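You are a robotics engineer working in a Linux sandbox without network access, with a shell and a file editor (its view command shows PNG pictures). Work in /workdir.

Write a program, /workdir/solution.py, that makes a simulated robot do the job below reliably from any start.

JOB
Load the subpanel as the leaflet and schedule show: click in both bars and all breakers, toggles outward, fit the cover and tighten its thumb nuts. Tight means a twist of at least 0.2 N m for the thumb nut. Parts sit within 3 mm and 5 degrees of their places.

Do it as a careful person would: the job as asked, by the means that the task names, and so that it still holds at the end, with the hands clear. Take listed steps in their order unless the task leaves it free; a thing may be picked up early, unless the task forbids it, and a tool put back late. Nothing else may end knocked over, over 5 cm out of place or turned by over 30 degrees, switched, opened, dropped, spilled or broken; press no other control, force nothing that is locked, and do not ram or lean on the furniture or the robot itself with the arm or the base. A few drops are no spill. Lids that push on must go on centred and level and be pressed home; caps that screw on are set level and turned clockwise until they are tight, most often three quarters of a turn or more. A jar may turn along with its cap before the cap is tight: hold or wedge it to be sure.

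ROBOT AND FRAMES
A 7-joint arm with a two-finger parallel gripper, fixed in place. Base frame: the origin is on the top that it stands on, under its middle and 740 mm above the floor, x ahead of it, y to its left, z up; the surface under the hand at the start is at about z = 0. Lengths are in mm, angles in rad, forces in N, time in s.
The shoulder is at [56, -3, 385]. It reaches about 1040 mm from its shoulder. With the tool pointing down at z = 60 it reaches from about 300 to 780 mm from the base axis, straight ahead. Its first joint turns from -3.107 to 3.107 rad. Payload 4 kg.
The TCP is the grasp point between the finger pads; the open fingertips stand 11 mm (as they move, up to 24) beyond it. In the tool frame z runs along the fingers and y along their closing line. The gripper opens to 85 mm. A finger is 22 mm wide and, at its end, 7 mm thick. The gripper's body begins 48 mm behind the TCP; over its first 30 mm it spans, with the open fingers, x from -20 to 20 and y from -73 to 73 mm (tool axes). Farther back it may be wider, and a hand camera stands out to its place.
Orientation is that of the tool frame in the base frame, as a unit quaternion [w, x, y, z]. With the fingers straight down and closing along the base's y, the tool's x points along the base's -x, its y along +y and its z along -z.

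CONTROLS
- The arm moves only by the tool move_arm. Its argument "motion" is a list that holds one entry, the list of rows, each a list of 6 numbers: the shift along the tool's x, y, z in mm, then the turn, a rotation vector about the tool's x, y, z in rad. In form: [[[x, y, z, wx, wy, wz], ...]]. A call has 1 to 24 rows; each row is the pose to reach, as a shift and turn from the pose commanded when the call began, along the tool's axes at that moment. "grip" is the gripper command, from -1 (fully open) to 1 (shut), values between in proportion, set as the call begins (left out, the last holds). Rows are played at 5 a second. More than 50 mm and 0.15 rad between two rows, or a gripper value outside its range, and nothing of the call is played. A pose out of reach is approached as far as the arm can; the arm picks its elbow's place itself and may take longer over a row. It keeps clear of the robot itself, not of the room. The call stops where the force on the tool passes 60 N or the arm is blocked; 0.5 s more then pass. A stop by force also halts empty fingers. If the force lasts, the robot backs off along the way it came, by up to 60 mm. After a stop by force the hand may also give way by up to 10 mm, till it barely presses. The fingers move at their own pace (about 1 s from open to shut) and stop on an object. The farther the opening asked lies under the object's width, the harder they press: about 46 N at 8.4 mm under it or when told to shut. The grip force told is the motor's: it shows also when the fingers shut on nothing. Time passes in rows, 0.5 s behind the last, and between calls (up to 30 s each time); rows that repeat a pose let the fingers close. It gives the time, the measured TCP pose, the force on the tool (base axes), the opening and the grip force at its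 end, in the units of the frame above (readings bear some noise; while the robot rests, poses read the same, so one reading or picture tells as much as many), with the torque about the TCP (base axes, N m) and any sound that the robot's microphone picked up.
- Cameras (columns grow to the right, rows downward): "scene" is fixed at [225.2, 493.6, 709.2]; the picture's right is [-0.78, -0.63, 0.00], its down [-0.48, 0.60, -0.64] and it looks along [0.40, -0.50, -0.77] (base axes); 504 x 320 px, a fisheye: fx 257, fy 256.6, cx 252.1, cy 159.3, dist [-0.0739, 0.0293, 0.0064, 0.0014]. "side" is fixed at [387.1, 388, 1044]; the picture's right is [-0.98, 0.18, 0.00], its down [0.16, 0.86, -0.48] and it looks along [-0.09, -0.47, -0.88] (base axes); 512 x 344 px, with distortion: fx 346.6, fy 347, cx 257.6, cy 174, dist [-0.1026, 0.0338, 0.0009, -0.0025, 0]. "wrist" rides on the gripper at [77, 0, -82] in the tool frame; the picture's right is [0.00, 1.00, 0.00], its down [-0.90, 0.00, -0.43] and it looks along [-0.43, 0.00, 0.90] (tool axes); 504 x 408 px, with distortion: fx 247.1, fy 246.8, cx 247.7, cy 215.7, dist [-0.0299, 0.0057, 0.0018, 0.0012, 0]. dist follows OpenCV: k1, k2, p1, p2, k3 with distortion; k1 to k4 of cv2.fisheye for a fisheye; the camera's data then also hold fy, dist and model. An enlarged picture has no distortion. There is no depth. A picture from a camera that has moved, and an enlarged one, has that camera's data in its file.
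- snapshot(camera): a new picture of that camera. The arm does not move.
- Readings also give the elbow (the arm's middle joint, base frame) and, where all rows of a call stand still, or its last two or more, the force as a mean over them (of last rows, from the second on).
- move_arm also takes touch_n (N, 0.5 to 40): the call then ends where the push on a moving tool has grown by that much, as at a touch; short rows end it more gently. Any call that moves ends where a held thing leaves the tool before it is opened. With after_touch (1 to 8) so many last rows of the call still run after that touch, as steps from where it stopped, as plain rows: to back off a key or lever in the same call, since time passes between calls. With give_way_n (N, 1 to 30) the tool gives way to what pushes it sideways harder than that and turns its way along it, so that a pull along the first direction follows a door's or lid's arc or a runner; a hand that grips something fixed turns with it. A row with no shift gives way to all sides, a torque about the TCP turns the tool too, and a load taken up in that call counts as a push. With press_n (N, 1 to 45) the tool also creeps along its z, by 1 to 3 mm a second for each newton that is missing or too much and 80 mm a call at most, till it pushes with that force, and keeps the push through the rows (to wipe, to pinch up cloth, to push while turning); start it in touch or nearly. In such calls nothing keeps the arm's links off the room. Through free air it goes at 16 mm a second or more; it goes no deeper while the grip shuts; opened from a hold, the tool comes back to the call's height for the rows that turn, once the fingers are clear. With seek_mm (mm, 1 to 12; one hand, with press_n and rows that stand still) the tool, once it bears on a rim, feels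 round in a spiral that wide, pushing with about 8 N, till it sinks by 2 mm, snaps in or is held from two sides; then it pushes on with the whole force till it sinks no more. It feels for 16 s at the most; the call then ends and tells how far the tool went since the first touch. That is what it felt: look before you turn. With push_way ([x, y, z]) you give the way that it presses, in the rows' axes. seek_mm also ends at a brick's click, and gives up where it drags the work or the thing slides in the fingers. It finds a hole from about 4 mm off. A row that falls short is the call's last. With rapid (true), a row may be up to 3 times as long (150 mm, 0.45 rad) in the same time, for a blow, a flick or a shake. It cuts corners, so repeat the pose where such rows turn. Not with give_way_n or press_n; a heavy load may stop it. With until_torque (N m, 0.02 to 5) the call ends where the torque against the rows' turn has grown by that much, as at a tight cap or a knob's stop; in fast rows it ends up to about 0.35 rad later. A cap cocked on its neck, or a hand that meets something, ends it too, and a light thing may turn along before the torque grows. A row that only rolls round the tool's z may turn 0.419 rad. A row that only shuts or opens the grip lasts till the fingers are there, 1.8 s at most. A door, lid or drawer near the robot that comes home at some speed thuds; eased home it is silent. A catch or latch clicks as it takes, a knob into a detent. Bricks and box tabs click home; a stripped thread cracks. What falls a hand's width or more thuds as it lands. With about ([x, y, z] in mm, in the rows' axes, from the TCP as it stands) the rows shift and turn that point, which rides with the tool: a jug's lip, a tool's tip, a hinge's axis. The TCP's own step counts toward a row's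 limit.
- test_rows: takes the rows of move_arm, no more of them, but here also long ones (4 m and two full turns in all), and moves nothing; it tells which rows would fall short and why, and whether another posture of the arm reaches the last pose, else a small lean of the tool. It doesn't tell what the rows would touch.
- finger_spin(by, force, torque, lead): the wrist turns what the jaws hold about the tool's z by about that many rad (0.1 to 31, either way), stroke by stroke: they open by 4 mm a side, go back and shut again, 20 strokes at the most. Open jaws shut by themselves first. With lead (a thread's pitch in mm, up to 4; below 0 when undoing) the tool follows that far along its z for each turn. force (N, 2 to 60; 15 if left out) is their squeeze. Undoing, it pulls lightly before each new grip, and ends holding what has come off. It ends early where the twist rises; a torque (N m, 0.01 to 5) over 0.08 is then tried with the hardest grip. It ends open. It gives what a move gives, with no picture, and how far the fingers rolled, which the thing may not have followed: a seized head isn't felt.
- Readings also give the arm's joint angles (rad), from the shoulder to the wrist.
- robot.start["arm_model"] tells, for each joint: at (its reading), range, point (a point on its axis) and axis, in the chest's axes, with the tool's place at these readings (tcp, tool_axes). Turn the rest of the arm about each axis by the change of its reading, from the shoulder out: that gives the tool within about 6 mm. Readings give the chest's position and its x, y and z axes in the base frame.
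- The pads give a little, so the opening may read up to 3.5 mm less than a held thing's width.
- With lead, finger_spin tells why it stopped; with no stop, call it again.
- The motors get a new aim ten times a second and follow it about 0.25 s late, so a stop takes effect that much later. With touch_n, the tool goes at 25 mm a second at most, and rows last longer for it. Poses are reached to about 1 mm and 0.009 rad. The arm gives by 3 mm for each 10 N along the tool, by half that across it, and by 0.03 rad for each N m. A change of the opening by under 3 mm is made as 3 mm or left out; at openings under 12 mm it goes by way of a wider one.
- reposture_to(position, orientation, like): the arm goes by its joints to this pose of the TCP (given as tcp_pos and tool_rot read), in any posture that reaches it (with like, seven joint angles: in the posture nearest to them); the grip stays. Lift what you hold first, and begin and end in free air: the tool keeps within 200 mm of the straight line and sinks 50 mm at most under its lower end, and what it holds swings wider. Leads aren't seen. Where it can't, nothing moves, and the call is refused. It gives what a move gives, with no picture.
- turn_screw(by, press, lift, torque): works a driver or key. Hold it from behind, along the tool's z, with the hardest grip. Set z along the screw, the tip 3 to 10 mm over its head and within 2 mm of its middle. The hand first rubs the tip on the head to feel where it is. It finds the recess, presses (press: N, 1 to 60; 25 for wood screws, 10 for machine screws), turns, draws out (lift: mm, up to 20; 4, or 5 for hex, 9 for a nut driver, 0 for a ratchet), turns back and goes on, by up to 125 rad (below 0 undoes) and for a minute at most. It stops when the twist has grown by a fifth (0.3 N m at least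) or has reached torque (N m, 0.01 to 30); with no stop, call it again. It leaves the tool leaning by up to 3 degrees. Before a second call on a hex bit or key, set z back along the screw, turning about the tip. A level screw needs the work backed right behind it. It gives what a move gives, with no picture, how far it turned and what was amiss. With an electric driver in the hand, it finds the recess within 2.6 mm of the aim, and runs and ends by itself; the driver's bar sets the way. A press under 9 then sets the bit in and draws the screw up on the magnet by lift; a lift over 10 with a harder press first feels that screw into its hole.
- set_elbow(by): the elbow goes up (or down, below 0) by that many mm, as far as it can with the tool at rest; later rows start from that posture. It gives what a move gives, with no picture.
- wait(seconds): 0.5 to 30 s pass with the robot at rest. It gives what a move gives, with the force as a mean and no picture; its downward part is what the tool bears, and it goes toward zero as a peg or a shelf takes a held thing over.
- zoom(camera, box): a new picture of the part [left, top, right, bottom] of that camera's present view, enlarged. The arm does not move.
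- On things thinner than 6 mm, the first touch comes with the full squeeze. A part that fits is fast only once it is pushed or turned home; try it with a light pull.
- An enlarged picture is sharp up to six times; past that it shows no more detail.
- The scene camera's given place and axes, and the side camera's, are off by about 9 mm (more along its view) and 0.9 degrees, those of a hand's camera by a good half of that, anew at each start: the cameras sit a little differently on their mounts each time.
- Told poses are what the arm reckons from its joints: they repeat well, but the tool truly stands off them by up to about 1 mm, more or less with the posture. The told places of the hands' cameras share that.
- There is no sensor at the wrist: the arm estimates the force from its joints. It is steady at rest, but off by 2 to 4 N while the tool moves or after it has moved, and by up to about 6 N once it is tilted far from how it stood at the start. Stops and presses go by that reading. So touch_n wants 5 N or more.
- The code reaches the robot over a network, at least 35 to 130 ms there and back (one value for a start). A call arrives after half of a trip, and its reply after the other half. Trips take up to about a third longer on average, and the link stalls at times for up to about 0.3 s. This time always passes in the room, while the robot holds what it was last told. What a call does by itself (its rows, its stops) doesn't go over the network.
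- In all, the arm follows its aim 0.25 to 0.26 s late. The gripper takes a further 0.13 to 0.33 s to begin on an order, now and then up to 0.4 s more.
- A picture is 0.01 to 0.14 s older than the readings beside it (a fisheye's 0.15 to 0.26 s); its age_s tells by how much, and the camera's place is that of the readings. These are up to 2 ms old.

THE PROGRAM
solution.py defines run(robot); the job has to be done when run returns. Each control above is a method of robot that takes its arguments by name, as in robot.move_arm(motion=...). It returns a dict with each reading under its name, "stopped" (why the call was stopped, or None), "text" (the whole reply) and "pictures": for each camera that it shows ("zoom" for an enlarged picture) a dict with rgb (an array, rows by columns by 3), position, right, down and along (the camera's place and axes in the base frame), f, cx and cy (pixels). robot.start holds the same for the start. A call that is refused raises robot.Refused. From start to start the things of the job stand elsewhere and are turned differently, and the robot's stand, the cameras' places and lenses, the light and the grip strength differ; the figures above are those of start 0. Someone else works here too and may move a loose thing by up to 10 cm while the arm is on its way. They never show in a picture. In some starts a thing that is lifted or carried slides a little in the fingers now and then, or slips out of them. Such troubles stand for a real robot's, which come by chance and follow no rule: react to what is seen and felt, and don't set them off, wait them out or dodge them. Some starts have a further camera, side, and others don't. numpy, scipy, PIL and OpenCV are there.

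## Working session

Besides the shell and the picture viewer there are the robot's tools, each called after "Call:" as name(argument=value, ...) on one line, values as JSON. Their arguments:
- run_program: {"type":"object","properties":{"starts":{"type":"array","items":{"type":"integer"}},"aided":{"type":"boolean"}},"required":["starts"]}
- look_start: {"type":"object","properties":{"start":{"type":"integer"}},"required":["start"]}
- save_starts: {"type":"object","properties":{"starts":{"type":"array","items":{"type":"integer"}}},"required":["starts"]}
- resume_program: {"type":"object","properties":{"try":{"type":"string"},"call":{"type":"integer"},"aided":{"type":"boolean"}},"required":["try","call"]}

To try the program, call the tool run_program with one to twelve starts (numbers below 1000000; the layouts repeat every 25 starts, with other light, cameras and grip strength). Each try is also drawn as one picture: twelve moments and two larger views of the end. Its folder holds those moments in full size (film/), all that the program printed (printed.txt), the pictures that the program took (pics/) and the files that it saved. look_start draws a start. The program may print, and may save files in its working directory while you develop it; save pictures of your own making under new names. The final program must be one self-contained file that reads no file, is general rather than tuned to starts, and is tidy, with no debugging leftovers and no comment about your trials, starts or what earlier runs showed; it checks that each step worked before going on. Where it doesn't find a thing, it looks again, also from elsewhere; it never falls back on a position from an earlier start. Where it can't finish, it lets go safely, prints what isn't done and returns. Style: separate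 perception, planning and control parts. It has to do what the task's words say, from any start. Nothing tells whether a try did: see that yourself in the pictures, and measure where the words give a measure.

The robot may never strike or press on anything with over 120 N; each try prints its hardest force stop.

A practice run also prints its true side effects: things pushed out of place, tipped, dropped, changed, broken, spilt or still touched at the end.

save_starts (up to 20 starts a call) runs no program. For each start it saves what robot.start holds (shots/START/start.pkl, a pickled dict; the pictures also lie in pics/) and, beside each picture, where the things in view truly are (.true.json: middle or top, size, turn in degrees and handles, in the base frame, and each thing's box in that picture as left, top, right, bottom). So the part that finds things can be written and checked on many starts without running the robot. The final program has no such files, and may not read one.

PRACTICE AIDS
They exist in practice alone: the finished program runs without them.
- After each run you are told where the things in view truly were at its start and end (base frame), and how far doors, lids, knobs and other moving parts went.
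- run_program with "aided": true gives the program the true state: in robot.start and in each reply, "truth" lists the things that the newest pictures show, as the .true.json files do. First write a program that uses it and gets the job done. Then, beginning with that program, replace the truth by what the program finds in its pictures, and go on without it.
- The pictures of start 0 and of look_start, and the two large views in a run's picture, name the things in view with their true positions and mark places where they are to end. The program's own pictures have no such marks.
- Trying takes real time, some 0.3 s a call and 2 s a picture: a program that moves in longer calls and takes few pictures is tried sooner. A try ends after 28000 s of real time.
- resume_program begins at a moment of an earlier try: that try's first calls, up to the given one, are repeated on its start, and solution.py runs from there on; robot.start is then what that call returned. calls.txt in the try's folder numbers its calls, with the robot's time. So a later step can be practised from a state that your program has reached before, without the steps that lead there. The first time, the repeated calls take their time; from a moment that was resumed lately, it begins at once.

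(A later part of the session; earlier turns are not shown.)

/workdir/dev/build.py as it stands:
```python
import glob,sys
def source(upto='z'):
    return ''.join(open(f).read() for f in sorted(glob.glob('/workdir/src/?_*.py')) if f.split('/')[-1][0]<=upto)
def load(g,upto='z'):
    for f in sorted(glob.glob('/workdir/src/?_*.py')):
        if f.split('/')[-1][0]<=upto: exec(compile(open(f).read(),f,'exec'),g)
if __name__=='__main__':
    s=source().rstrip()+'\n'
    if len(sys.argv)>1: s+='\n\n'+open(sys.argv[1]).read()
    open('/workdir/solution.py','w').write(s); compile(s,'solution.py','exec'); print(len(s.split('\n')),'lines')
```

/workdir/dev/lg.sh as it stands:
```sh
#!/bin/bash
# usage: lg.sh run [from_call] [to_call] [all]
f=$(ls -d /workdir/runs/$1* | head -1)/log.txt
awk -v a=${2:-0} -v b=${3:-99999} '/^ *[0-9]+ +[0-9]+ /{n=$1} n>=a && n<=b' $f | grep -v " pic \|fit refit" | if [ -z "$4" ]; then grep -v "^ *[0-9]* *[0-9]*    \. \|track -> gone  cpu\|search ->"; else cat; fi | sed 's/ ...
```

```bash
cd /workdir; ls runs | tail -15; cat dev/cfg.py; W=170 dev/lg.sh 077_start482 | head -120 | cut -c1-190
```

```text
074_start100057
075_start100057
076_start100057
077_start476
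077_start477
077_start478
077_start479
077_start480
077_start481
077_start482
077_start483
077_start484
077_start485
077_start486
077_start487
CFG=dict(cut=80)
 19 32 sight s=0.65 seen=0.72 [ 3. 7.5 2.1 0.5 -0.1 -177.8]
 19 32 cal 1 [ 0.7 -0.3 2. -0.3 -0.1 0.1] [307.2 140.5 -0. 0. 0. -89.5]
 22 50 sight s=0.76 seen=0.71 [ 3.3 2.5 -0.3 0. 0.1 0. ]
 22 50 cal 2 [ 1.7 2.2 2. -0.2 -0.1 0.4] [308.5 138.9 -0. -0. 0. -89.8]
 24 58 sight s=0.71 seen=0.60 [ 0.2 0.2 0.2 0. -0. -0. ]
 24 58 cal 3 [ 1.8 2.1 2.1 -0.2 -0.1 0.3] [308.5 138.8 -0. -0. 0. -89.8]
 26 67 sight s=0.70 seen=0.65 [-0.5 0.1 0. -0. -0.2 0. ]
 26 67 cal 4 [ 1.6 1.7 1.9 -0.3 -0. 0.2] [308.6 138.9 -0. -0. 0. -89.7]
 28 77 sight s=0.70 seen=0.60 [ 0.4 -0.1 0.1 0. -0.1 0. ]
 28 77 cal 5 [ 1.6 1.6 1.9 -0.3 -0. 0.2] [308.6 138.8 -0. -0. 0. -89.6]
 31 87 sight s=0.72 seen=0.62 [ 0.3 0.3 -0.2 0. -0.1 0. ]
 31 87 cal 6 [ 1.6 1.7 1.9 -0.3 -0. 0.2] [308.7 138.8 -0. -0. 0. -89.6]
 33 96 sight s=0.71 seen=0.66 [-0.4 0.3 0.2 -0.1 0.1 -0. ]
 33 96 cal 7 [ 1.5 1.6 1.9 -0.3 -0.1 0.2] [308.8 138.9 -0. -0. 0. -89.7]
 36 106 sight s=0.74 seen=0.61 [ 0.1 -0.1 -0.1 0.1 -0.1 -0. ]
 36 106 cal 8 [ 1.5 1.7 1.9 -0.3 -0.1 0.2] [308.7 138.9 -0. -0. 0. -89.7]
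 38 113 sight s=0.77 seen=0.72 [-0.1 -0.4 -0.1 -0.1 0. 0. ]
 38 113 cal 9 [ 1.5 1.6 1.9 -0.3 -0.1 0.2] [308.7 138.9 -0. -0. 0. -89.7]
 38 113 measure_panel -> (True, array([ 1.5, 1.6, 1.9, -0.3, -0.1, 0.2]), array([308.7, 138.9, -0. , -0. , 0. , -89.7])) cpu=59.2
 38 113 tour 
 75 205 survey -> 2 boards
<cover [ 261 -212 9] +z s=0.70 g=1.3>
<ground fa [503 482 12] -y s=0.64 g=1.4 mis=0.08/0.47>
<20 A brea [409 462 12] +y s=0.63 g=1.4 mis=0.02/1.31>
<ground fa [128 270 34] +z s=0.60 g=1.2 mis=0.26/0.52>
<15 A brea [297 478 12] -y s=0.58 g=1.5 mis=0.01/1.61>
<arc fault [307 342 34] +z s=0.56 g=1.3 mis=0.27/0.61>
<15 A brea [126 401 12] -y s=0.55 g=1.4 mis=0.10/1.46>
<20 A brea [394 556 12] +y s=0.53 g=1.4 mis=0.09/1.37>
<20 A brea [270 667 12] +y s=0.50 g=1.5 mis=0.04/1.42>
<range bre [442 671 25] +y s=0.50 g=1.3 mis=0.07/1.77>
<arc fault [172 537 12] +y s=0.49 g=1.6 mis=0.23/0.52>
<15 A brea [ 60 588 12] -y s=0.46 g=1.4 mis=0.23/1.49>
<dryer bre [439 345 25] -y s=0.41 g=1.4 mis=0.15/1.44>
<neutral b [ 598 -153 7] -x s=0.62 g=1.5 scr=0.0>
<ground ba [488 -12 7] -x s=0.59 g=1.4 scr=0.0>
<thumb nut [ 455 -221 8] +z s=0.67 g=1.4>
<thumb nut [ 452 -343 8] +z s=0.65 g=1.4> cpu=95.2
 75 205 fill ===== 0 neutral bar left holder
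 75 205 inspect <neutral b [ 598 -153 7] -x s=0.62 g=1.5 scr=0.0>
 81 243 track -> gone <range bre [ 556 -158 25] -y s=0.34 g=0.4 mis=0.55/1.05> cpu=0.1
 84 251 track -> gone <range bre [ 556 -158 25] -y s=0.34 g=0.4 mis=0.55/1.05> cpu=0.1
 84 251 inspect -> <neutral b [ 599 -153 7] +x s=0.53 g=0.3 scr=2.0> cpu=9.3
 84 251 pick_up <neutral b [ 599 -153 7] +x s=0.53 g=0.3 scr=2.0>
 88 260 fit confirm s=0.71 seen=0.93 [-0.6 0.1 0.2 -0. -0. -0. ]
 88 260 fit confirm s=0.62 seen=0.86 [-0.1 0.1 -0. 0.1 -0. -0. ]
 88 260 fit confirm s=0.64 seen=0.89 [-0.1 0. -0. 0. -0. -0. ]
 88 260 fit confirm s=0.68 seen=0.93 [-0.2 -0.1 -0. -0. -0. -0. ]
 88 260 fit confirm s=0.68 seen=0.91 [-0.2 -0.1 0. -0. -0. -0. ]
 88 260 fit confirm s=0.67 seen=0.84 [-0.1 -0.1 -0. -0.1 -0. -0. ]
 88 260 fit confirm s=0.66 seen=0.78 [-0.1 -0.2 -0. -0.1 -0. -0. ]
 93 266 pick_up -> w=18 tilt=45 cpu=2.0
 98 277 in_hand s=0.60 seen=0.72 w=164 [-0.5 -0.4 0.7 -0.2 -0. -0. ] 
 98 277 carry -> place=False tilt=45 cpu=1.4
 98 277 set_down 
 100 282 let_go snaps=0 pops=0
 102 284 pick_up <neutral b [ 450 -120 70] +y s=0.53 g=0.3 scr=2.0>
 108 301 fit confirm s=0.50 seen=0.98 [ 1.3 -0.2 0.7 0. -0.5 -0. ]
 108 301 fit confirm s=0.42 seen=0.88 [-0. 0.5 -3.9 0. 0.4 0. ]
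 108 301 fit confirm s=0.42 seen=0.90 [ 0.2 -0.4 0. -0. -0.5 -0. ]
 108 301 fit confirm s=0.46 seen=0.95 [ 0.1 0.4 -3.9 0. -0. 0. ]
 108 301 fit confirm s=0.46 seen=0.96 [ 0.1 -0.4 0.3 0. -0.1 -0.1]
 108 301 fit confirm s=0.42 seen=0.89 [ 0.1 0.4 -4. -0. 0.1 -0. ]
 108 301 fit confirm s=0.46 seen=0.83 [ 0. -0.4 0.3 0. 0.2 0. ]
 113 308 pick_up -> w=14 tilt=60 cpu=2.5
 117 315 in_hand s=0.63 seen=0.46 w=216 [0.2 0. 0.1 0. 0. 0.1] 
 117 315 carry -> place=True tilt=30 cpu=1.0
 117 315 install 
 117 315 fit install s=0.56 seen=0.32 [ 0.2 0. -0.3 0.1 0. 0. ]
 125 324 in_hand s=0.62 seen=0.48 w=210 [-0.2 -0.2 0.2 0.1 -0. 0. ] 
 127 335 let_go snaps=1 pops=0
 131 340 fill ===== 1 ground bar right holder
 131 340 inspect <ground ba [488 -12 7] -x s=0.59 g=1.4 scr=0.0>
 135 345 track -> gone <range bre [ 556 -158 25] -y s=0.34 g=0.4 mis=0.55/1.05> cpu=0.1
 137 352 track -> gone <range bre [ 556 -158 25] -y s=0.34 g=0.4 mis=0.55/1.05> cpu=0.1
 137 352 inspect -> <ground ba [487 -14 7] +x s=0.64 g=0.2 scr=1.0> cpu=4.9
 137 352 pick_up <ground ba [487 -14 7] +x s=0.64 g=0.2 scr=1.0>
 140 359 fit confirm s=0.82 seen=0.95 [-0. 1.2 -0.2 -0. -0. 0.1]
 140 359 fit confirm s=0.60 seen=0.81 [ 0.2 -0.2 0.1 -0.1 -0. 0. ]
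 140 359 fit confirm s=0.65 seen=0.88 [ 0.1 -0.1 0. 0. -0. 0. ]
 140 359 fit confirm s=0.65 seen=0.95 [ 0. 0. 0. -0. -0. 0.]
 140 359 fit confirm s=0.62 seen=0.95 [-0. 0.1 -0. 0.1 -0. 0. ]
 140 359 fit confirm s=0.55 seen=0.95 [ 0. -0.1 0. 0.1 -0. 0. ]
 140 359 fit confirm s=0.48 seen=0.90 [ 0.1 -0.2 0. -0.1 0. 0. ]
 145 366 pick_up -> w=18 tilt=30 cpu=2.2
 149 373 SETBACK it slipped out of the fingers
 149 373 PRINT ground bar, right holder: it slipped out of the fingers; trying again
 149 373 recover 
 153 378 track -> gone <range bre [ 556 -158 25] -y s=0.34 g=0.4 mis=0.55/1.05> cpu=0.1
 164 403 fit track_panel s=0.55 seen=0.99 [-0.4 2.8 -0. 0. 0. -0.5]
 164 403 tour 
 207 506 track -> gone <range bre [ 556 -158 25] -y s=0.34 g=0.4 mis=0.55/1.05> cpu=1.1
 207 506 tour 
 264 636 track -> gone <range bre [ 556 -158 25] -y s=0.34 g=0.4 mis=0.55/1.05> cpu=1.2
 264 636 tour 
 310 736 track -> gone <range bre [ 556 -158 25] -y s=0.34 g=0.4 mis=0.55/1.05> cpu=1.1
 310 736 SETBACK no ground bar is to be seen
 320 760 fit track_panel s=0.62 seen=3.41 [ 1. -2.5 0. -0. 0. 0.3]
 320 760 tour 
 362 861 track -> gone <range bre [ 556 -158 25] -y s=0.34 g=0.4 mis=0.55/1.05> cpu=1.2
 362 861 tour 
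 415 981 track -> gone <range bre [ 556 -158 25] -y s=0.34 g=0.4 mis=0.55/1.05> cpu=1.1
 415 981 tour 
 464 1099 track -> gone <range bre [ 556 -158 25] -y s=0.34 g=0.4 mis=0.55/1.05> cpu=1.0
 464 1099 SETBACK no ground bar is to be seen
 464 1099 PRINT Stopped: no ground bar is to be seen. Not done: ground bar (right holder); dryer breaker (left column, place 1); 15 A breaker (left column, place 2); grou
 464 1099 SETBACK the hand cannot get there
 465 1114 PRINT step 1 t=1114 real=1498
```

```bash
cd /workdir; cat dev/d.py; ls runs/077_start482 | head -30; wc -l src/*.py
```

```text
import sys,pickle,glob,json,time; sys.path.insert(0,'/workdir/dev')
import build; build.load(globals())
from layouts import things as truth_things
np.set_printoptions(precision=2,suppress=True,linewidth=200)
STARTS=sorted(int(d.split('/')[-1]) for d in glob.glob('/workdir/data/*'))
def LV(f,mount=np.eye(4)):
    p=pickle.load(open(f if f.endswith('.pkl') else f+'.pkl','rb')); T=np.eye(4); T[:3,:3]=p['rot'];T[:3,3]=p['tcp']
    v=View(p,frame(p['position'],np.array(p['right']),p['along']),p['opening'],mount); v.read=T; return v
def views(s,pat,mount=np.eye(4)): return [LV(f,mount) for f in sorted(glob.glob(f'/workdir/data/{s}/{pat}.pkl'))]
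def true_pose(s,name):
    t=[t for t in truth_things(s) if t['name']==name][0]; return shift(*t['centre'][:2],0)@turn(Z,t['yaw'])
def canvas(v,k=2,gain=1.0): return np.clip(cv2.resize(v.rgb[:,:,::-1],None,fx=k,fy=k,interpolation=cv2.INTER_CUBIC)*gain,0,255).astype(np.uint8)
def dots(im,v,P,col=(0,255,0),r=0):
    k=im.shape[1]/v.size[0]
    for u,w in np.round((v.project(P)+.5)*k-.5).astype(int):
        if 0<=u<im.shape[1] and 0<=w<im.shape[0]: im[max(w-r,0):w+r+1,max(u-r,0):u+r+1]=col
def draw(im,v,shape,pose,col=(0,255,0),r=0):
    ok=~shape.body.grown(-.15).hide(shape.sharp,apply(inverse(pose),v.eye)); dots(im,v,apply(pose,shape.points[ok]),col,r)
def wire(im,v,B,col=(0,255,255)):
    C=B.corners().reshape(-1,8,3)
    for c in C:
        for i in range(8):
            for b in (1,2,4):
                if not i&b: dots(im,v,np.linspace(c[i],c[i|b],int(np.linalg.norm(c[i]-c[i|b])*2)+2),col)
def mosaic(ims,nc,out='/workdir/tmp/m.png'):
    h=max(i.shape[0] for i in ims);w=max(i.shape[1] for i in ims); ims=[cv2.copyMakeBorder(i,0,h-i.shape[0],0,w-i.shape[1],0) for i in ims]
    while len(ims)%nc: ims.append(ims[0]*0)
    cv2.imwrite(out,np.vstack([np.hstack(ims[i:i+nc]) for i in range(0,len(ims),nc)]))
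def show6(T): return np.r_[T[:3,3],np.degrees(rotvec(T))]
def unpack(d): return d and Part(MODELS[d['model']], d['pose'], d['score'], {KINDS[k]: v for k, v in d['misfits'].items()}, d['grain'], d['screws'])
def load_scene(d):
    if not d: return None
    sc = Scene(d['table']); sc.panel = d['panel']; sc.boards = {(LEAFLET, SCHEDULE_BOARD)[k]: v for k, v in d['boards'].items()}
    sc.loose = [unpack(p) for p in d['loose']]; sc.fitted = [unpack(p) for p in d['fitted']]; return sc
def RD(run): return sorted(glob.glob(f"/workdir/runs/{run}*"),key=len)[0]
def RV(run,n,mount=None):
    p=pickle.load(open(f'{RD(run)}/v{n:04d}.pkl','rb')); p['rgb']=cv2.imdecode(p['jpg'],1)[:,:,::-1].copy()
    v=View(p,p['told'],p['opening'],p['mount'] if mount is None else mount); v.d=p; v.n=n; v.scene=load_scene(p['scene']); v.part=unpack(p['part']); return v
def RVS(run,a=0,b=9999,mount=None): return [RV(run,n,mount) for n in sorted(int(f[-8:-4]) for f in glob.glob(RD(run)+'/v*.pkl')) if a<=n<=b]
def RS(run,k):
    st=pickle.load(open(f'{RD(run)}/state{k:02d}.pkl','rb')); return load_scene(st['scene']),st
def desc(p):
    if p is None: return 'None'
    up = 'xyz'[abs(p.pose[2, :3]).argmax()]; up = ('+' if p.pose[2, 'xyz'.index(up)] > 0 else '-') + up
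    m = sorted(p.misfits.values())
    return f"<{p.kind.name[:9]} {p.middle.round().astype(int)} {up} s={p.score:.2f} g={p.grain:.1f}" + (f" mis={m[0]:.2f}/{m[1]:.2f}" if len(m) > 1 else f" scr={p.screws:.1f}" if p.model in BARS else '') + '>'
def overlay(v,sc,k=2,gain=1.0):
    im=canvas(v,k,gain)
    for p in sc.loose+sc.fitted: draw(im,v,p.model.shape,p.pose,(0,255,0) if p in sc.loose else (255,255,0))
    return im
calls.txt
film
film.png
log.txt
pics
printed.txt
solution.py
state00.pkl
state01.pkl
v0000.pkl
v0004.pkl
v0006.pkl
v0008.pkl
v0010.pkl
v0012.pkl
v0014.pkl
v0016.pkl
v0019.pkl
v0022.pkl
v0024.pkl
v0026.pkl
v0028.pkl
v0031.pkl
v0033.pkl
v0036.pkl
v0038.pkl
v0040.pkl
v0042.pkl
v0044.pkl
v0046.pkl
   214 src/a_geometry.py
   347 src/b_things.py
   259 src/c_vision.py
   481 src/d_search.py
   433 src/e_plan.py
   155 src/f_control.py
   622 src/g_job.py
  2511 total
```

```bash
cd /workdir; cat src/d_search.py
```

```text
# ======================================================================================
# Perception: searching the table for things
# ======================================================================================

def shade(rgb):
    """Lightness, warmth (red over blue) and greenness of colours, each on a log scale."""
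    return np.log(np.asarray(rgb, np.float32) + 8) @ np.float32([[1 / 3, 1, -0.5], [1 / 3, 0, 1], [1 / 3, -1, -0.5]])


def table_shade(views):
    """The shade of the wooden top, which makes up the warmer part of the ground round the robot."""
    ground = np.array([radius * heading(angle) for radius in range(200, 600, 20) for angle in range(-90, 90, 3)])
    shades = np.vstack([shade(view.colours(ground[view.shows(ground, Boxes())])) for view in views])
    return np.median(shades[shades[:, 1] > np.percentile(shades[:, 1], 45)], axis=0)


class PlanMap:
    """The edges and tints that several pictures agree on, as seen from straight above, level by level."""
    WAYS = 12
    GREY, NOT_GREY, WARM, NOT_WARM = range(WAYS, WAYS + 4)

    def __init__(self, views, table, low, high, cell, blockers=Boxes()):
        self.views, self.table, self.blockers = views, table, blockers
        self.low, self.cell = np.array(low[:2], float), cell
        self.size = ((np.array(high[:2]) - self.low) / cell).astype(int) // 4 * 4
        self.levels = {}

    def layer(self, view, height):
        """One picture laid flat at this height: edge directions (as doubled angles), warmth and weight."""
        columns, rows = ((np.arange(n // 4) * 4 + 1.5) * self.cell + start for n, start in zip(self.size, self.low))
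        points = np.stack(np.meshgrid(columns, rows, height), -1)[:, :, 0]
        steepness = unit(view.eye - points)[..., 2]
        usable = view.frames(points, 6) & (steepness > 0.55)
        if not usable.any():
            return 0.0
        usable[usable] = ~(view.fingers.grown(3) + self.blockers).hide(points[usable], view.eye)
        weight = cv2.erode((usable * steepness ** 4).astype(np.float32), np.ones((2, 2)))
        pixels, weight = (cv2.resize(a.astype(np.float32), self.size) for a in (view.project(points), weight))
        per_cell = self.cell * view.focal[0] / (view.eye[2] - height)
        flat = view.sample(cv2.GaussianBlur(view.tone, (0, 0), 0.4 * per_cell), pixels)
        dx, dy = cv2.Sobel(flat, -1, 1, 0, scale=1 / 8), cv2.Sobel(flat, -1, 0, 1, scale=1 / 8)
        xx, yy, xy = (cv2.transform(a * b, np.ones((1, 3))) for a, b in ((dx, dx), (dy, dy), (dx, dy)))
        energy = xx + yy + 0.45 ** 2
        warmth = 2 * np.log(flat[..., 0] / flat[..., 2]) - self.table[1]
        return np.stack([(xx - yy) / energy, 2 * xy / energy, warmth, np.ones_like(xx)]) * weight

    def level(self, height):
        """Votes (up to 100) in each cell for an edge facing each of the ways, and for the tints."""
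        if height not in self.levels:
            total = np.zeros((4, *self.size[::-1]), np.float32)
            for view in self.views:
                total += self.layer(view, height)
            cos, sin, warmth, sure = total / (total[3] + 0.03)
            doubled = 2 * np.pi * np.arange(self.WAYS) / self.WAYS
            edges = [np.maximum(cos * np.cos(a) + sin * np.sin(a), -0.2) for a in doubled]
            grey, warm = (np.clip(10 * sign * warmth - 1.4, -1, 1) * sure for sign in (-1, 1))
            self.levels[height] = [(100 * image).astype(np.int16) for image in edges + [grey, -grey, warm, -warm]]
        return self.levels[height]

    def match(self, shape, rest, count):
        """The most likely poses of a shape that rests like this."""
        points, facing, tint = plan_marks(shape, rest)
        levels = [self.level(int(round(z / 8) * 8)) for z in points[:, 2]]
        radius = np.linalg.norm(points[:, :2], axis=1).max()
        pad = int(radius / self.cell) + 2
        padded = {id(level): [np.pad(image, pad) for image in level] for level in {id(l): l for l in levels}.values()}
        width, depth = self.size
        best, best_yaw = np.zeros((depth, width), np.int16), np.zeros((depth, width), np.float32)
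        for yaw in np.arange(-180, 180, np.degrees(1.5 * self.cell / radius)):
            cells = np.rint(apply(turn(Z, yaw), points)[:, :2] / self.cell).astype(int) + pad
            ways = np.rint((facing + np.radians(yaw)) / np.pi * self.WAYS).astype(int) % self.WAYS
            votes = np.zeros_like(best)
            for level, channel, (u, v) in zip(levels, np.where(tint, tint, ways), cells):
                votes += padded[id(level)][channel][v:v + depth, u:u + width]
            best_yaw[votes > best] = yaw
            np.maximum(best, votes, out=best)
        found = []
        for _ in range(count):
            v, u = np.unravel_index(best.argmax(), best.shape)
            if best[v, u] < 15 * len(points):
                break
            pose = shift(*(self.low + self.cell * np.array([u, v])), 0) @ turn(Z, best_yaw[v, u]) @ rest
            found.append(Fit(pose, best[v, u] / 100 / len(points)))
            cv2.circle(best, (int(u), int(v)), int(max(0.3 * radius, 12) / self.cell), 0, -1)
        return found


def plan_marks(shape, rest):
    """What a resting shape shows from above: points, with the way that the edge there faces or
    else the tint to be found there. Points just round the shape are to show the table."""
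    def some(rows, count):
        return np.resize(dice.permutation(rows), (count * bool(len(rows)), 5))

    dice = np.random.default_rng(0)
    points, tangents = apply(rest, shape.points), shape.tangents @ rest[:3, :3].T
    upper = shape.outline & (abs(tangents[:, 2]) < 0.1) & (points[:, 2] > 1)
    for side in range(0, 360, 90):
        eye = apply(inverse(rest), 5000 * Z + 100 * heading(side))
        upper &= ~shape.body.grown(-0.15).hide(shape.sharp + 0.5 * rest[2, :3], eye)
    marks = [some(np.column_stack([points, np.arctan2(tangents[:, 0], -tangents[:, 1]), 0 * upper])[upper], 96)]

    body, margin = shape.body.at(rest), 2 + 0.03 * shape.radius
    spots = dice.uniform(-1, 1, (3000, 3)) * (shape.radius + 4 * margin) * (X + Y)
    tops = spots + body.top(spots)[:, None] * Z
    around = np.array([body.top(spots + margin * k * heading(a)) > 0 for k in (1, 3) for a in range(0, 360, 45)])
    warm = (shape.warm.at(rest).distance(tops) < 1.5).any(0)
    inner = around[:8].all(0) & (tops[:, 2] > 0)
    beside = around[8:].any(0) & ~around[:8].any(0) & (tops[:, 2] == 0)
    outside = PlanMap.NOT_GREY if (inner & ~warm).any() else PlanMap.NOT_WARM
    for chosen, tint in ((inner & ~warm, PlanMap.GREY), (inner & warm, PlanMap.WARM), (beside, outside)):
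        marks.append(some(np.column_stack([tops, 0 * warm, tint + 0 * warm])[chosen], 32))
    marks = np.vstack(marks)
    return marks[:, :3], marks[:, 3], marks[:, 4].astype(int)


class SpaceMap:
    """Votes throughout a space for edges that the known solids don't account for, and for blank
    faces where those should show edges. With them a shape is found at any height and slant."""
    RISE, LEVELS, SLANTS = 8, 18, 260
    BLANK = PlanMap.WAYS

    def __init__(self, views, table, low, high, cell, solids):
        known = Shape(solids[np.linalg.norm(solids.half, axis=1) < 300], step=4)
        plans = [PlanMap(pictures, table, low, high, cell, solids)
                 for pictures in (views, [view.sketch(known) for view in views])]
        heights = self.RISE * np.arange(self.LEVELS)
        seen, due = (np.stack([plan.level(height)[:self.BLANK] for height in heights], 1) for plan in plans)
        edges = np.maximum(seen, -10) * (1 - np.clip(due / 100, 0, 1))
        self.votes = np.vstack([edges, [np.minimum(due.max(0), 50) - seen.max(0)]]).astype(np.int16)
        self.low, self.cell = plans[0].low, np.array([cell, cell, self.RISE])

    def match(self, shape):
        """For each way that the shape may be turned, the pose that suits best; the likeliest first."""
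        pad, found = (shape.radius / self.cell).astype(int) + 2, []
        padded = np.pad(self.votes, [(0, 0)] + [(n, n) for n in pad[::-1]])
        padded[:, :pad[2]] = -100
        _, height, depth, width = np.subtract(self.votes.shape, (0, 4, 0, 0))
        for k in range(self.SLANTS):
            slant = np.degrees(np.arccos(1 - (2 * k + 1) / self.SLANTS))
            rest = turn(Y, slant) @ turn(Z, 137.5 * k) @ shift(-shape.middle)
            points, facing = space_marks(shape, rest)
            for yaw in np.arange(0, 360, np.degrees(1.7 * self.cell[0] / shape.radius)):
                cells = np.rint(apply(turn(Z, yaw), points) / self.cell).astype(int) + pad
                ways = np.rint((facing + np.radians(yaw)) / np.pi * PlanMap.WAYS).astype(int) % PlanMap.WAYS
                votes = np.zeros((height, depth, width), np.int16)
                for channel, (u, v, w) in itertools.zip_longest(ways, cells.tolist(), fillvalue=self.BLANK):
                    votes += padded[channel, w:w + height, v:v + depth, u:u + width]
                spot = np.unravel_index(votes.argmax(), votes.shape)[::-1] * self.cell + [*self.low, 0]
                found.append(Fit(shift(spot) @ turn(Z, yaw) @ rest, votes.max() / np.sqrt(len(points))))
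        return [each.pose for each in sorted(found, key=lambda each: -each.score)]


def space_marks(shape, rest):
    """What a slanting shape shows from above: points on its edges and then on its faces, and the ways
    that the edges face."""
    def thinned(points, share):
        return np.unique(np.rint(points[:, :2] / (share * shape.radius)), axis=0, return_index=True)[1]

    eye, tangents = shape.middle + 5000 * rest[2, :3], shape.tangents @ rest[:3, :3].T
    seen = shape.outline & (abs(tangents[:, 2]) < 0.75)
    seen &= ~shape.body.grown(-0.15).hide(shape.sharp + 0.5 * rest[2, :3], eye)
    edges = apply(rest, shape.points[seen])
    faces = np.vstack([shape.body.faces(share)[0] for share in (0.25, 0.5, 0.75)])
    faces = apply(rest, faces[~shape.body.hide(faces, eye)])
    faces = faces[np.linalg.norm((faces[:, None] - edges)[..., :2], axis=2).min(1) > 5]
    some = thinned(edges, 0.16)
    return np.vstack([edges[some], faces[thinned(faces, 0.2)]]), np.arctan2(tangents[:, 0], -tangents[:, 1])[seen][some]


def shown_share(view, shape, pose, blockers):
    return view.shows(apply(pose, shape.points[::len(shape.points) // 30 + 1]) + 0.5 * Z, blockers).mean()


def covered(view, points, blockers):
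    """Tells round which points on the table a picture shows enough to find a part there."""
    framed = np.all([view.shows(points + 30 * heading(angle), Boxes()) for angle in range(0, 360, 90)], axis=0)
    return framed & view.shows(points, blockers) & (unit(view.eye - points)[:, 2] > 0.72)


def best_views(views, shape, pose, blockers, count=3):
    """The pictures that show most of a thing, and most sharply."""
    worth = np.array([shown_share(view, shape, pose, blockers) ** 2 / view.grain(pose[:3, 3]) for view in views])
    return [views[i] for i in np.argsort(-worth)[:count] if worth[i] > 0.15 * worth.max()]


def face_shades(boxes, share, solids, views, steepest=-0.5):
    """The shades that pictures show on the faces of some boxes; `steepest` leaves out upright faces."""
    points, normals = boxes.faces(share)
    shades = [np.zeros((0, 3))]
    for view in views:
        facing = points[((unit(view.eye - points) * normals).sum(1) > 0.35) & (normals[:, 2] > steepest)]
        shades.append(shade(view.colours(facing[view.shows(facing, solids)])))
    return np.vstack(shades)


def breaker_misfits(model, pose, views, blockers, table):
    """How badly the colours of body and toggle suit each kind of breaker of this width."""
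    boxes = model.shape.body.at(pose)
    body = face_shades(boxes[:2], 0.6, boxes + blockers, views, steepest=0.5)
    toggle = np.vstack([face_shades(boxes[2:3], share, boxes + blockers, views) for share in (0.45, 0.7)])
    toggle = toggle[np.argsort(toggle[:, 0])[:len(toggle) // 2]]        # the lighter half may be its numerals
    misfits = {}
    for kind in (kind for kind in KINDS if kind.model is model):
        misfits[kind] = abs(np.median(body[:, 0]) - table[0] - kind.lightness) if len(body) else 0.5
        if len(body) and len(toggle):
            seen, due = np.array([np.median(toggle, 0) - np.median(body, 0), kind.toggle]) * [0.4, 1, 2]
            misfits[kind] += np.linalg.norm(seen - due * np.clip(seen @ due / (due @ due), 0.6, 1.6))
        else:
            misfits[kind] += 0.25
    return misfits


def screw_evidence(shape, pose, views, blockers):
    """Above 0 where the pictures show screws on the bar's top or a plain bottom, below 0 for the opposite."""
    along = np.arange(5 - shape.high[1], shape.high[1] - 5, 0.5).reshape(-1, 20)
    evidence = 0.0
    for view, (height, sign) in itertools.product(views, ((17.6, 1), (-0.2, -1))):
        points = apply(pose, along[..., None] * Y + height * Z)
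        slant = sign * unit(view.eye - points[:, 10]) @ pose[:3, 2]
        usable = (slant > 0.3) & (view.grain(points[0, 0]) < 2.2 * slant)
        usable &= view.shows(points[:, 0], blockers) & view.shows(points[:, -1], blockers)
        if usable.sum() >= 3:
            profile = shade(view.colours(points[usable])).mean(0)
            ripple = np.linalg.norm(np.fft.rfft(profile, axis=0)[1:4]) / 10
            evidence += sign * np.clip(np.log(ripple / 0.025), -1, 1)
    return evidence


@dataclass(eq=False)
class Part:
    model: Model
    pose: np.ndarray
    score: float = 0.0
    misfits: dict = field(default_factory=dict)     # how badly it suits each kind
    grain: float = np.inf                           # mm per pixel in the sharpest picture of it
    screws: float = 0.0                             # how clearly a bar's screws were seen

    @property
    def kind(self):
        return min(self.misfits, key=self.misfits.get)

    @property
    def sharp(self):
        return self.grain < (1.5 if self.model is PLATE else 1.0)

    @property
    def certain(self):
        """Whether it was seen so well that no other kind comes near, nor is a bar's top in doubt."""
        best, second, *_ = *sorted(self.misfits.values()), np.inf
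        return self.score > SURE and second > best + 0.15 and (self.model not in BARS or self.screws > 0.8)

    @property
    def lodged(self):
        """Whether it lies on or against something, and not flat on the table."""
        return abs(self.pose[2, :3]).max() < 0.999 or self.body.corners()[:, 2].min() > 3.5

    @property
    def middle(self):
        return apply(self.pose, self.model.shape.middle)

    @property
    def body(self):
        return self.model.shape.body.at(self.pose)

    @property
    def hull(self):
        """The body, with the cover counted as one block."""
        return box(145, 125, (0, 18)).at(self.pose) if self.model is PLATE else self.body


def leading(guesses):
    """The guesses that are promising and not far behind a rival at the same spot."""
    middles, scores = np.array([guess.middle[:2] for guess in guesses]), np.array([guess.score for guess in guesses])
    return [guess for guess, middle in zip(guesses, middles)
            if guess.score > max(0.3, scores[np.linalg.norm(middles - middle, axis=1) < 25].max() - 0.12)]


def judge(model, guess, views, blockers, table):
    """Fits a part near the guess. But for its toggle, a breaker has the same outline either way round."""
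    views = best_views(views, model.shape, guess, blockers)
    yaws = (0, 180) if model in BREAKERS else (0,)
    return max((score_part(model, guess @ turn(Z, yaw), views, blockers, table) for yaw in yaws),
               key=lambda part: part.score)


def score_part(model, guess, views, blockers, table):
    """The part that fits near the guess, scored by its edges and its colours."""
    shape = model.shape
    found = fit(shape, guess, views, FLAT, 5, blockers)
    if model is KNOB:       # only its collar tells which way up a nut lies, and from above that may show faintly
        other = fit(shape, found.pose @ NUT_OVER, views, FLAT, 5, blockers)
        found = other if other.weight > (1 - 0.25 * found.pose[2, 2]) * found.weight + 20 else found
    part = Part(model, found.pose, misfits={kind: 0.0 for kind in KINDS if kind.model is model})
    shades = face_shades(part.body[:2] if model in BREAKERS else part.body, 0.7, part.body + blockers, views)
    if found.score > 0.2 and len(shades):
        tint = [0, 1, model is KNOB] if len(shape.warm) else [0, -1, 0]     # brass that glares turns yellow
        tinted = (shades - table) @ tint > 0.08
        part.score = found.score * min(1, found.seen / 0.2) * min(1, tinted.mean() / 0.7)
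        part.grain = min(view.grain(part.middle) for view in views)
    if part.score and model in BREAKERS:
        part.misfits = breaker_misfits(model, part.pose, views, blockers, table)
        part.score -= 0.25 * min(part.misfits[part.kind], 0.8)
    if part.score and model in BARS:
        part.screws = screw_evidence(shape, part.pose, views, blockers)
        if part.screws < 0:
            part.pose, part.screws = part.pose @ about(8.5 * Z, turn(Y, 180)), -part.screws
    return part


class Scene:
    """What is known of the worktop: the panel, the boards behind it, and the parts."""
    FAMILIES = ((PLATE,), BREAKERS, (LONG,), (SHORT,), (KNOB,))

    def __init__(self, table):
        self.table = table
        self.panel, self.boards = None, {}
        self.loose, self.fitted = [], []
        self.vanished = []      # parts that were no longer where they had been seen

    def fixtures(self):
        return solid(STAND, FENCE.at(self.panel), *(shape.body.at(pose) for shape, pose in self.boards.items()))

    def solids(self, without=None):
        """Everything that is known to be there; `without` is a part, or a model for all of its parts."""
        parts = [part.body for part in self.loose + self.fitted if without not in (part, part.model)]
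        return solid(self.fixtures(), *parts, PANEL.body.at(self.panel))

    def assembly(self):
        """The shape of the panel with the parts that are in it, but for the nuts."""
        parts = solid(*(part.body for part in self.fitted if part.model is not KNOB)).at(inverse(self.panel))
        return Shape(PANEL.body + parts, step=7, bevel=0.35, drawn=PANEL.drawn + parts)

    def count_fitted(self, part, seat):
        part.pose = seat
        self.loose.remove(part)
        self.fitted.append(part)

    def move_panel(self, pose):
        """Takes over a newer sighting of the panel, which stays flat on the table."""
        pose = flattened(pose)
        for part in self.fitted:
            part.pose = pose @ inverse(self.panel) @ part.pose
        self.panel = pose

    def track_panel(self, views, reach=0):
        """Refits the panel, if the pictures show it well. With a `reach`, only a shove of about that size counts."""
        shape, steps = self.assembly(), np.arange(-reach, reach + 1, 20)
        fits = [fit(shape, self.panel @ shift(x, y, 0), views, FLAT, 12 if reach else 5) for x in steps for y in steps]
        found = max(fits, key=lambda each: each.weight)
        shoved = abs(PANEL_HULL.at(found.pose).corners() - PANEL_HULL.at(self.panel).corners()).max()
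        if found.score > LIKELY and found.seen > 0.1 * len(views) and shoved > reach / 12:
            self.move_panel(found.pose)

    def region(self):
        corners = box(630, (-400, 440), 0).at(self.panel).corners()
        return np.maximum(corners.min(0)[:2], REACH[0]), np.minimum(corners.max(0)[:2], REACH[1])

    def ground(self):
        """Points all over the part of the worktop where something may lie within reach."""
        points = apply(self.panel, [(x, y, 10) for x in range(-600, 601, 40) for y in range(-340, 421, 40)])
        taken = (self.fixtures() + PANEL_HULL.at(self.panel)).distance(points).min(0) < 15
        return points[~taken & (np.linalg.norm((points - SHOULDER)[:, :2], axis=1) < 900)]

    def candidates(self, kind, doubtful):
        """The loose parts that are of this kind, or may be for all that was seen of them."""
        family = next(family for family in self.FAMILIES if kind.model in family)
        return [part for part in self.loose
                if part.kind is kind or part.model in family and (doubtful or not part.sharp)]

    def panel_guesses(self, views):
        return [found.pose for found in PlanMap(views, self.table, *REACH, 5.0).match(PANEL, SAME, 3)]

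    def find_boards(self, views):
        """Looks for the leaflet and the schedule, which stand behind the panel and face its front."""
        guesses = [self.panel @ shift(x, y, 0) for x in range(-500, 501, 40) for y in range(200, 321, 40)]
        self.boards = {}
        for shape in (LEAFLET, SCHEDULE_BOARD):
            blockers = self.fixtures() + PANEL_HULL.at(self.panel)
            fits = [fit(shape, guess, best_views(views, shape, guess, blockers, 2), FLAT, 30, blockers)
                    for guess, gap in zip(guesses, shape.body.gaps(guesses, blockers)) if gap > -15]
            found = max(fits, key=lambda each: each.weight, default=Fit(SAME))
            if found.score > 0.35:
                self.boards[shape] = found.pose

    def track(self, views):
        """Refits the loose parts in view, and drops those that are no longer there."""
        for part in self.loose:
            blockers = self.solids(without=part)
            if max(shown_share(view, part.model.shape, part.pose, blockers) for view in views) > 0.75:
                now = judge(part.model, part.pose, views, blockers, self.table)
                if now.score > LIKELY and now.grain < 1.5 * part.grain:
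                    vars(part).update(vars(now))
                elif now.score < UNLIKELY:
                    self.vanished.append(part)
        self.loose = [part for part in self.loose if part not in self.vanished]

    def search(self, views, low, high, models, thorough=False):
        """Adds the parts of these models that the pictures show in a region, or corrects them.
        A thorough search also tries the places and the ways to lie that only a mishap brings about."""
        fixed, plan = self.fixtures() + PANEL_HULL.at(self.panel), None
        for family in self.FAMILIES:
            if not any(model in models and self.due(model) for model in family):
                continue
            if PLATE in family:
                self.search_map(PlanMap(views, self.table, low, high, 5.0, fixed), family, thorough)
            else:
                plan = plan or PlanMap(views, self.table, low, high, 3.0, fixed if thorough else fixed + self.cover())
                self.search_map(plan, family, thorough)
        for model in MODELS:
            if sum(part.model is model and part.score > SURE for part in self.loose) >= self.due(model):
                self.loose = [part for part in self.loose if part.model is not model or part.score > SURE]

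    def search_space(self, views, low, high, place, needed):
        """Adds and returns a part for this place that lies anyhow on or against the known things, if there is one.
        The cover is taken to lie handle up, and nuts don't count against it, for its labels can pass for them."""
        def refit(pose):
            return fit(shape, fit(shape, pose, views, ANY_WAY, 5, solids).pose, views, ANY_WAY, 3, solids)

        def rests(poses, leeway):
            upright = (poses[..., 2, 2] > 0) | (model is not PLATE)
            return upright & (abs(shape.body.gaps(poses, solids + TABLE)) < leeway)

        model, shape = place.kind.model, place.kind.model.shape
        solids = self.solids(without=KNOB if model is PLATE else None)
        solids = solids[solids.distance((low + high)[None] / 2)[:, 0] < np.linalg.norm(high - low)]
        space = SpaceMap(views, self.table, low, high, max(3.0, shape.radius / 25), solids)
        guesses = np.array(space.match(shape)[:3000])
        guesses = [*guesses[rests(guesses, 8)][:120], *place.seats(self.panel)[:2]]
        fits = sorted(map(refit, guesses), key=lambda each: -each.weight)[:10]
        fits += [refit(each.pose @ about(shape.middle, turn(axis, 180))) for each in fits for axis in (X, Y, Z)]
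        found = max((each for each in fits if rests(each.pose, 3.5)), key=lambda each: each.weight, default=Fit(SAME))
        needed = 0.6 if model is PLATE else needed      # the open panel has the cover's outline too
        if found.score > needed and (part := score_part(model, found.pose, views, solids, self.table)).score > UNLIKELY:
            self.loose = [other for other in self.loose if part.body.gaps(SAME, other.body)[0] > -5] + [part]
            return part
        return None

    def due(self, model):
        """How many parts of this model are still to be fitted."""
        return sum(place.kind.model is model for place in PLACES) - sum(part.model is model for part in self.fitted)

    def cover(self):
        return solid(*(part.hull for part in self.loose if part.model is PLATE))

    def unusual_rests(self, model):
        """How else a part may lie: as after a fall, or as it had been set down when it went missing."""
        missing = [part.pose for part in self.vanished if part.model is model and not part.lodged][-1:]
        usual = model.lying + model.fallen
        return (*model.fallen, *(pose for pose in missing if all(tip[2, :3] @ pose[2, :3] < 0.9 for tip in usual)))

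    def search_map(self, plan, family, thorough):
        guesses = [Part(model, found.pose, found.score) for model in family
                   for rest in model.rests(model.lying + self.unusual_rests(model) * thorough)
                   for found in plan.match(model.shape, rest, 20 if family is BREAKERS else 6)]
        rivals = {}
        for guess in leading([guess for guess in guesses if guess.body.gaps(SAME, plan.blockers)[0] > -7]):
            beside = [part.body for part in self.loose if part.body.gaps(SAME, guess.body)[0] > -4]
            part = judge(guess.model, guess.pose, plan.views, solid(plan.blockers, *beside), self.table)
            rivals[part] = np.clip(guess.score - LIKELY, 0, 0.17) * (family is BREAKERS)
        for part in sorted(rivals, key=lambda rival: -rival.score):
            on_cover = part.model is not PLATE and part.body.gaps(SAME, self.cover())[0] < -3
            needed = SURE if on_cover else LIKELY - rivals[part]        # less where the plan speaks strongly for it
            if part.score > needed and part.body.gaps(SAME, plan.blockers)[0] > -3:
                self.admit(replace(part, pose=shift(2 * on_cover * Z) @ part.pose))

    def admit(self, part):
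        """Takes a sighting in, unless it overlaps a part that is better founded."""
        def merit(sighting):
            return sighting.score * {LONG: 0.6, SHORT: 0.6, KNOB: 0.45}.get(sighting.model, 1)

        clashes = [other for other in self.loose if part.body.gaps(SAME, other.body)[0] < -4
                   or part.model is other.model is PLATE]
        if all(merit(part) > merit(other) and part.grain < 1.5 * other.grain for other in clashes):
            self.loose = [other for other in self.loose if other not in clashes] + [part]


SURE, LIKELY, UNLIKELY = 0.5, 0.33, 0.2     # scores
PLAINLY, FAINTLY = 0.47, 0.4                # scores at which a part that may lie anyhow counts as seen
REACH = (-450, -950), (950, 950)
```

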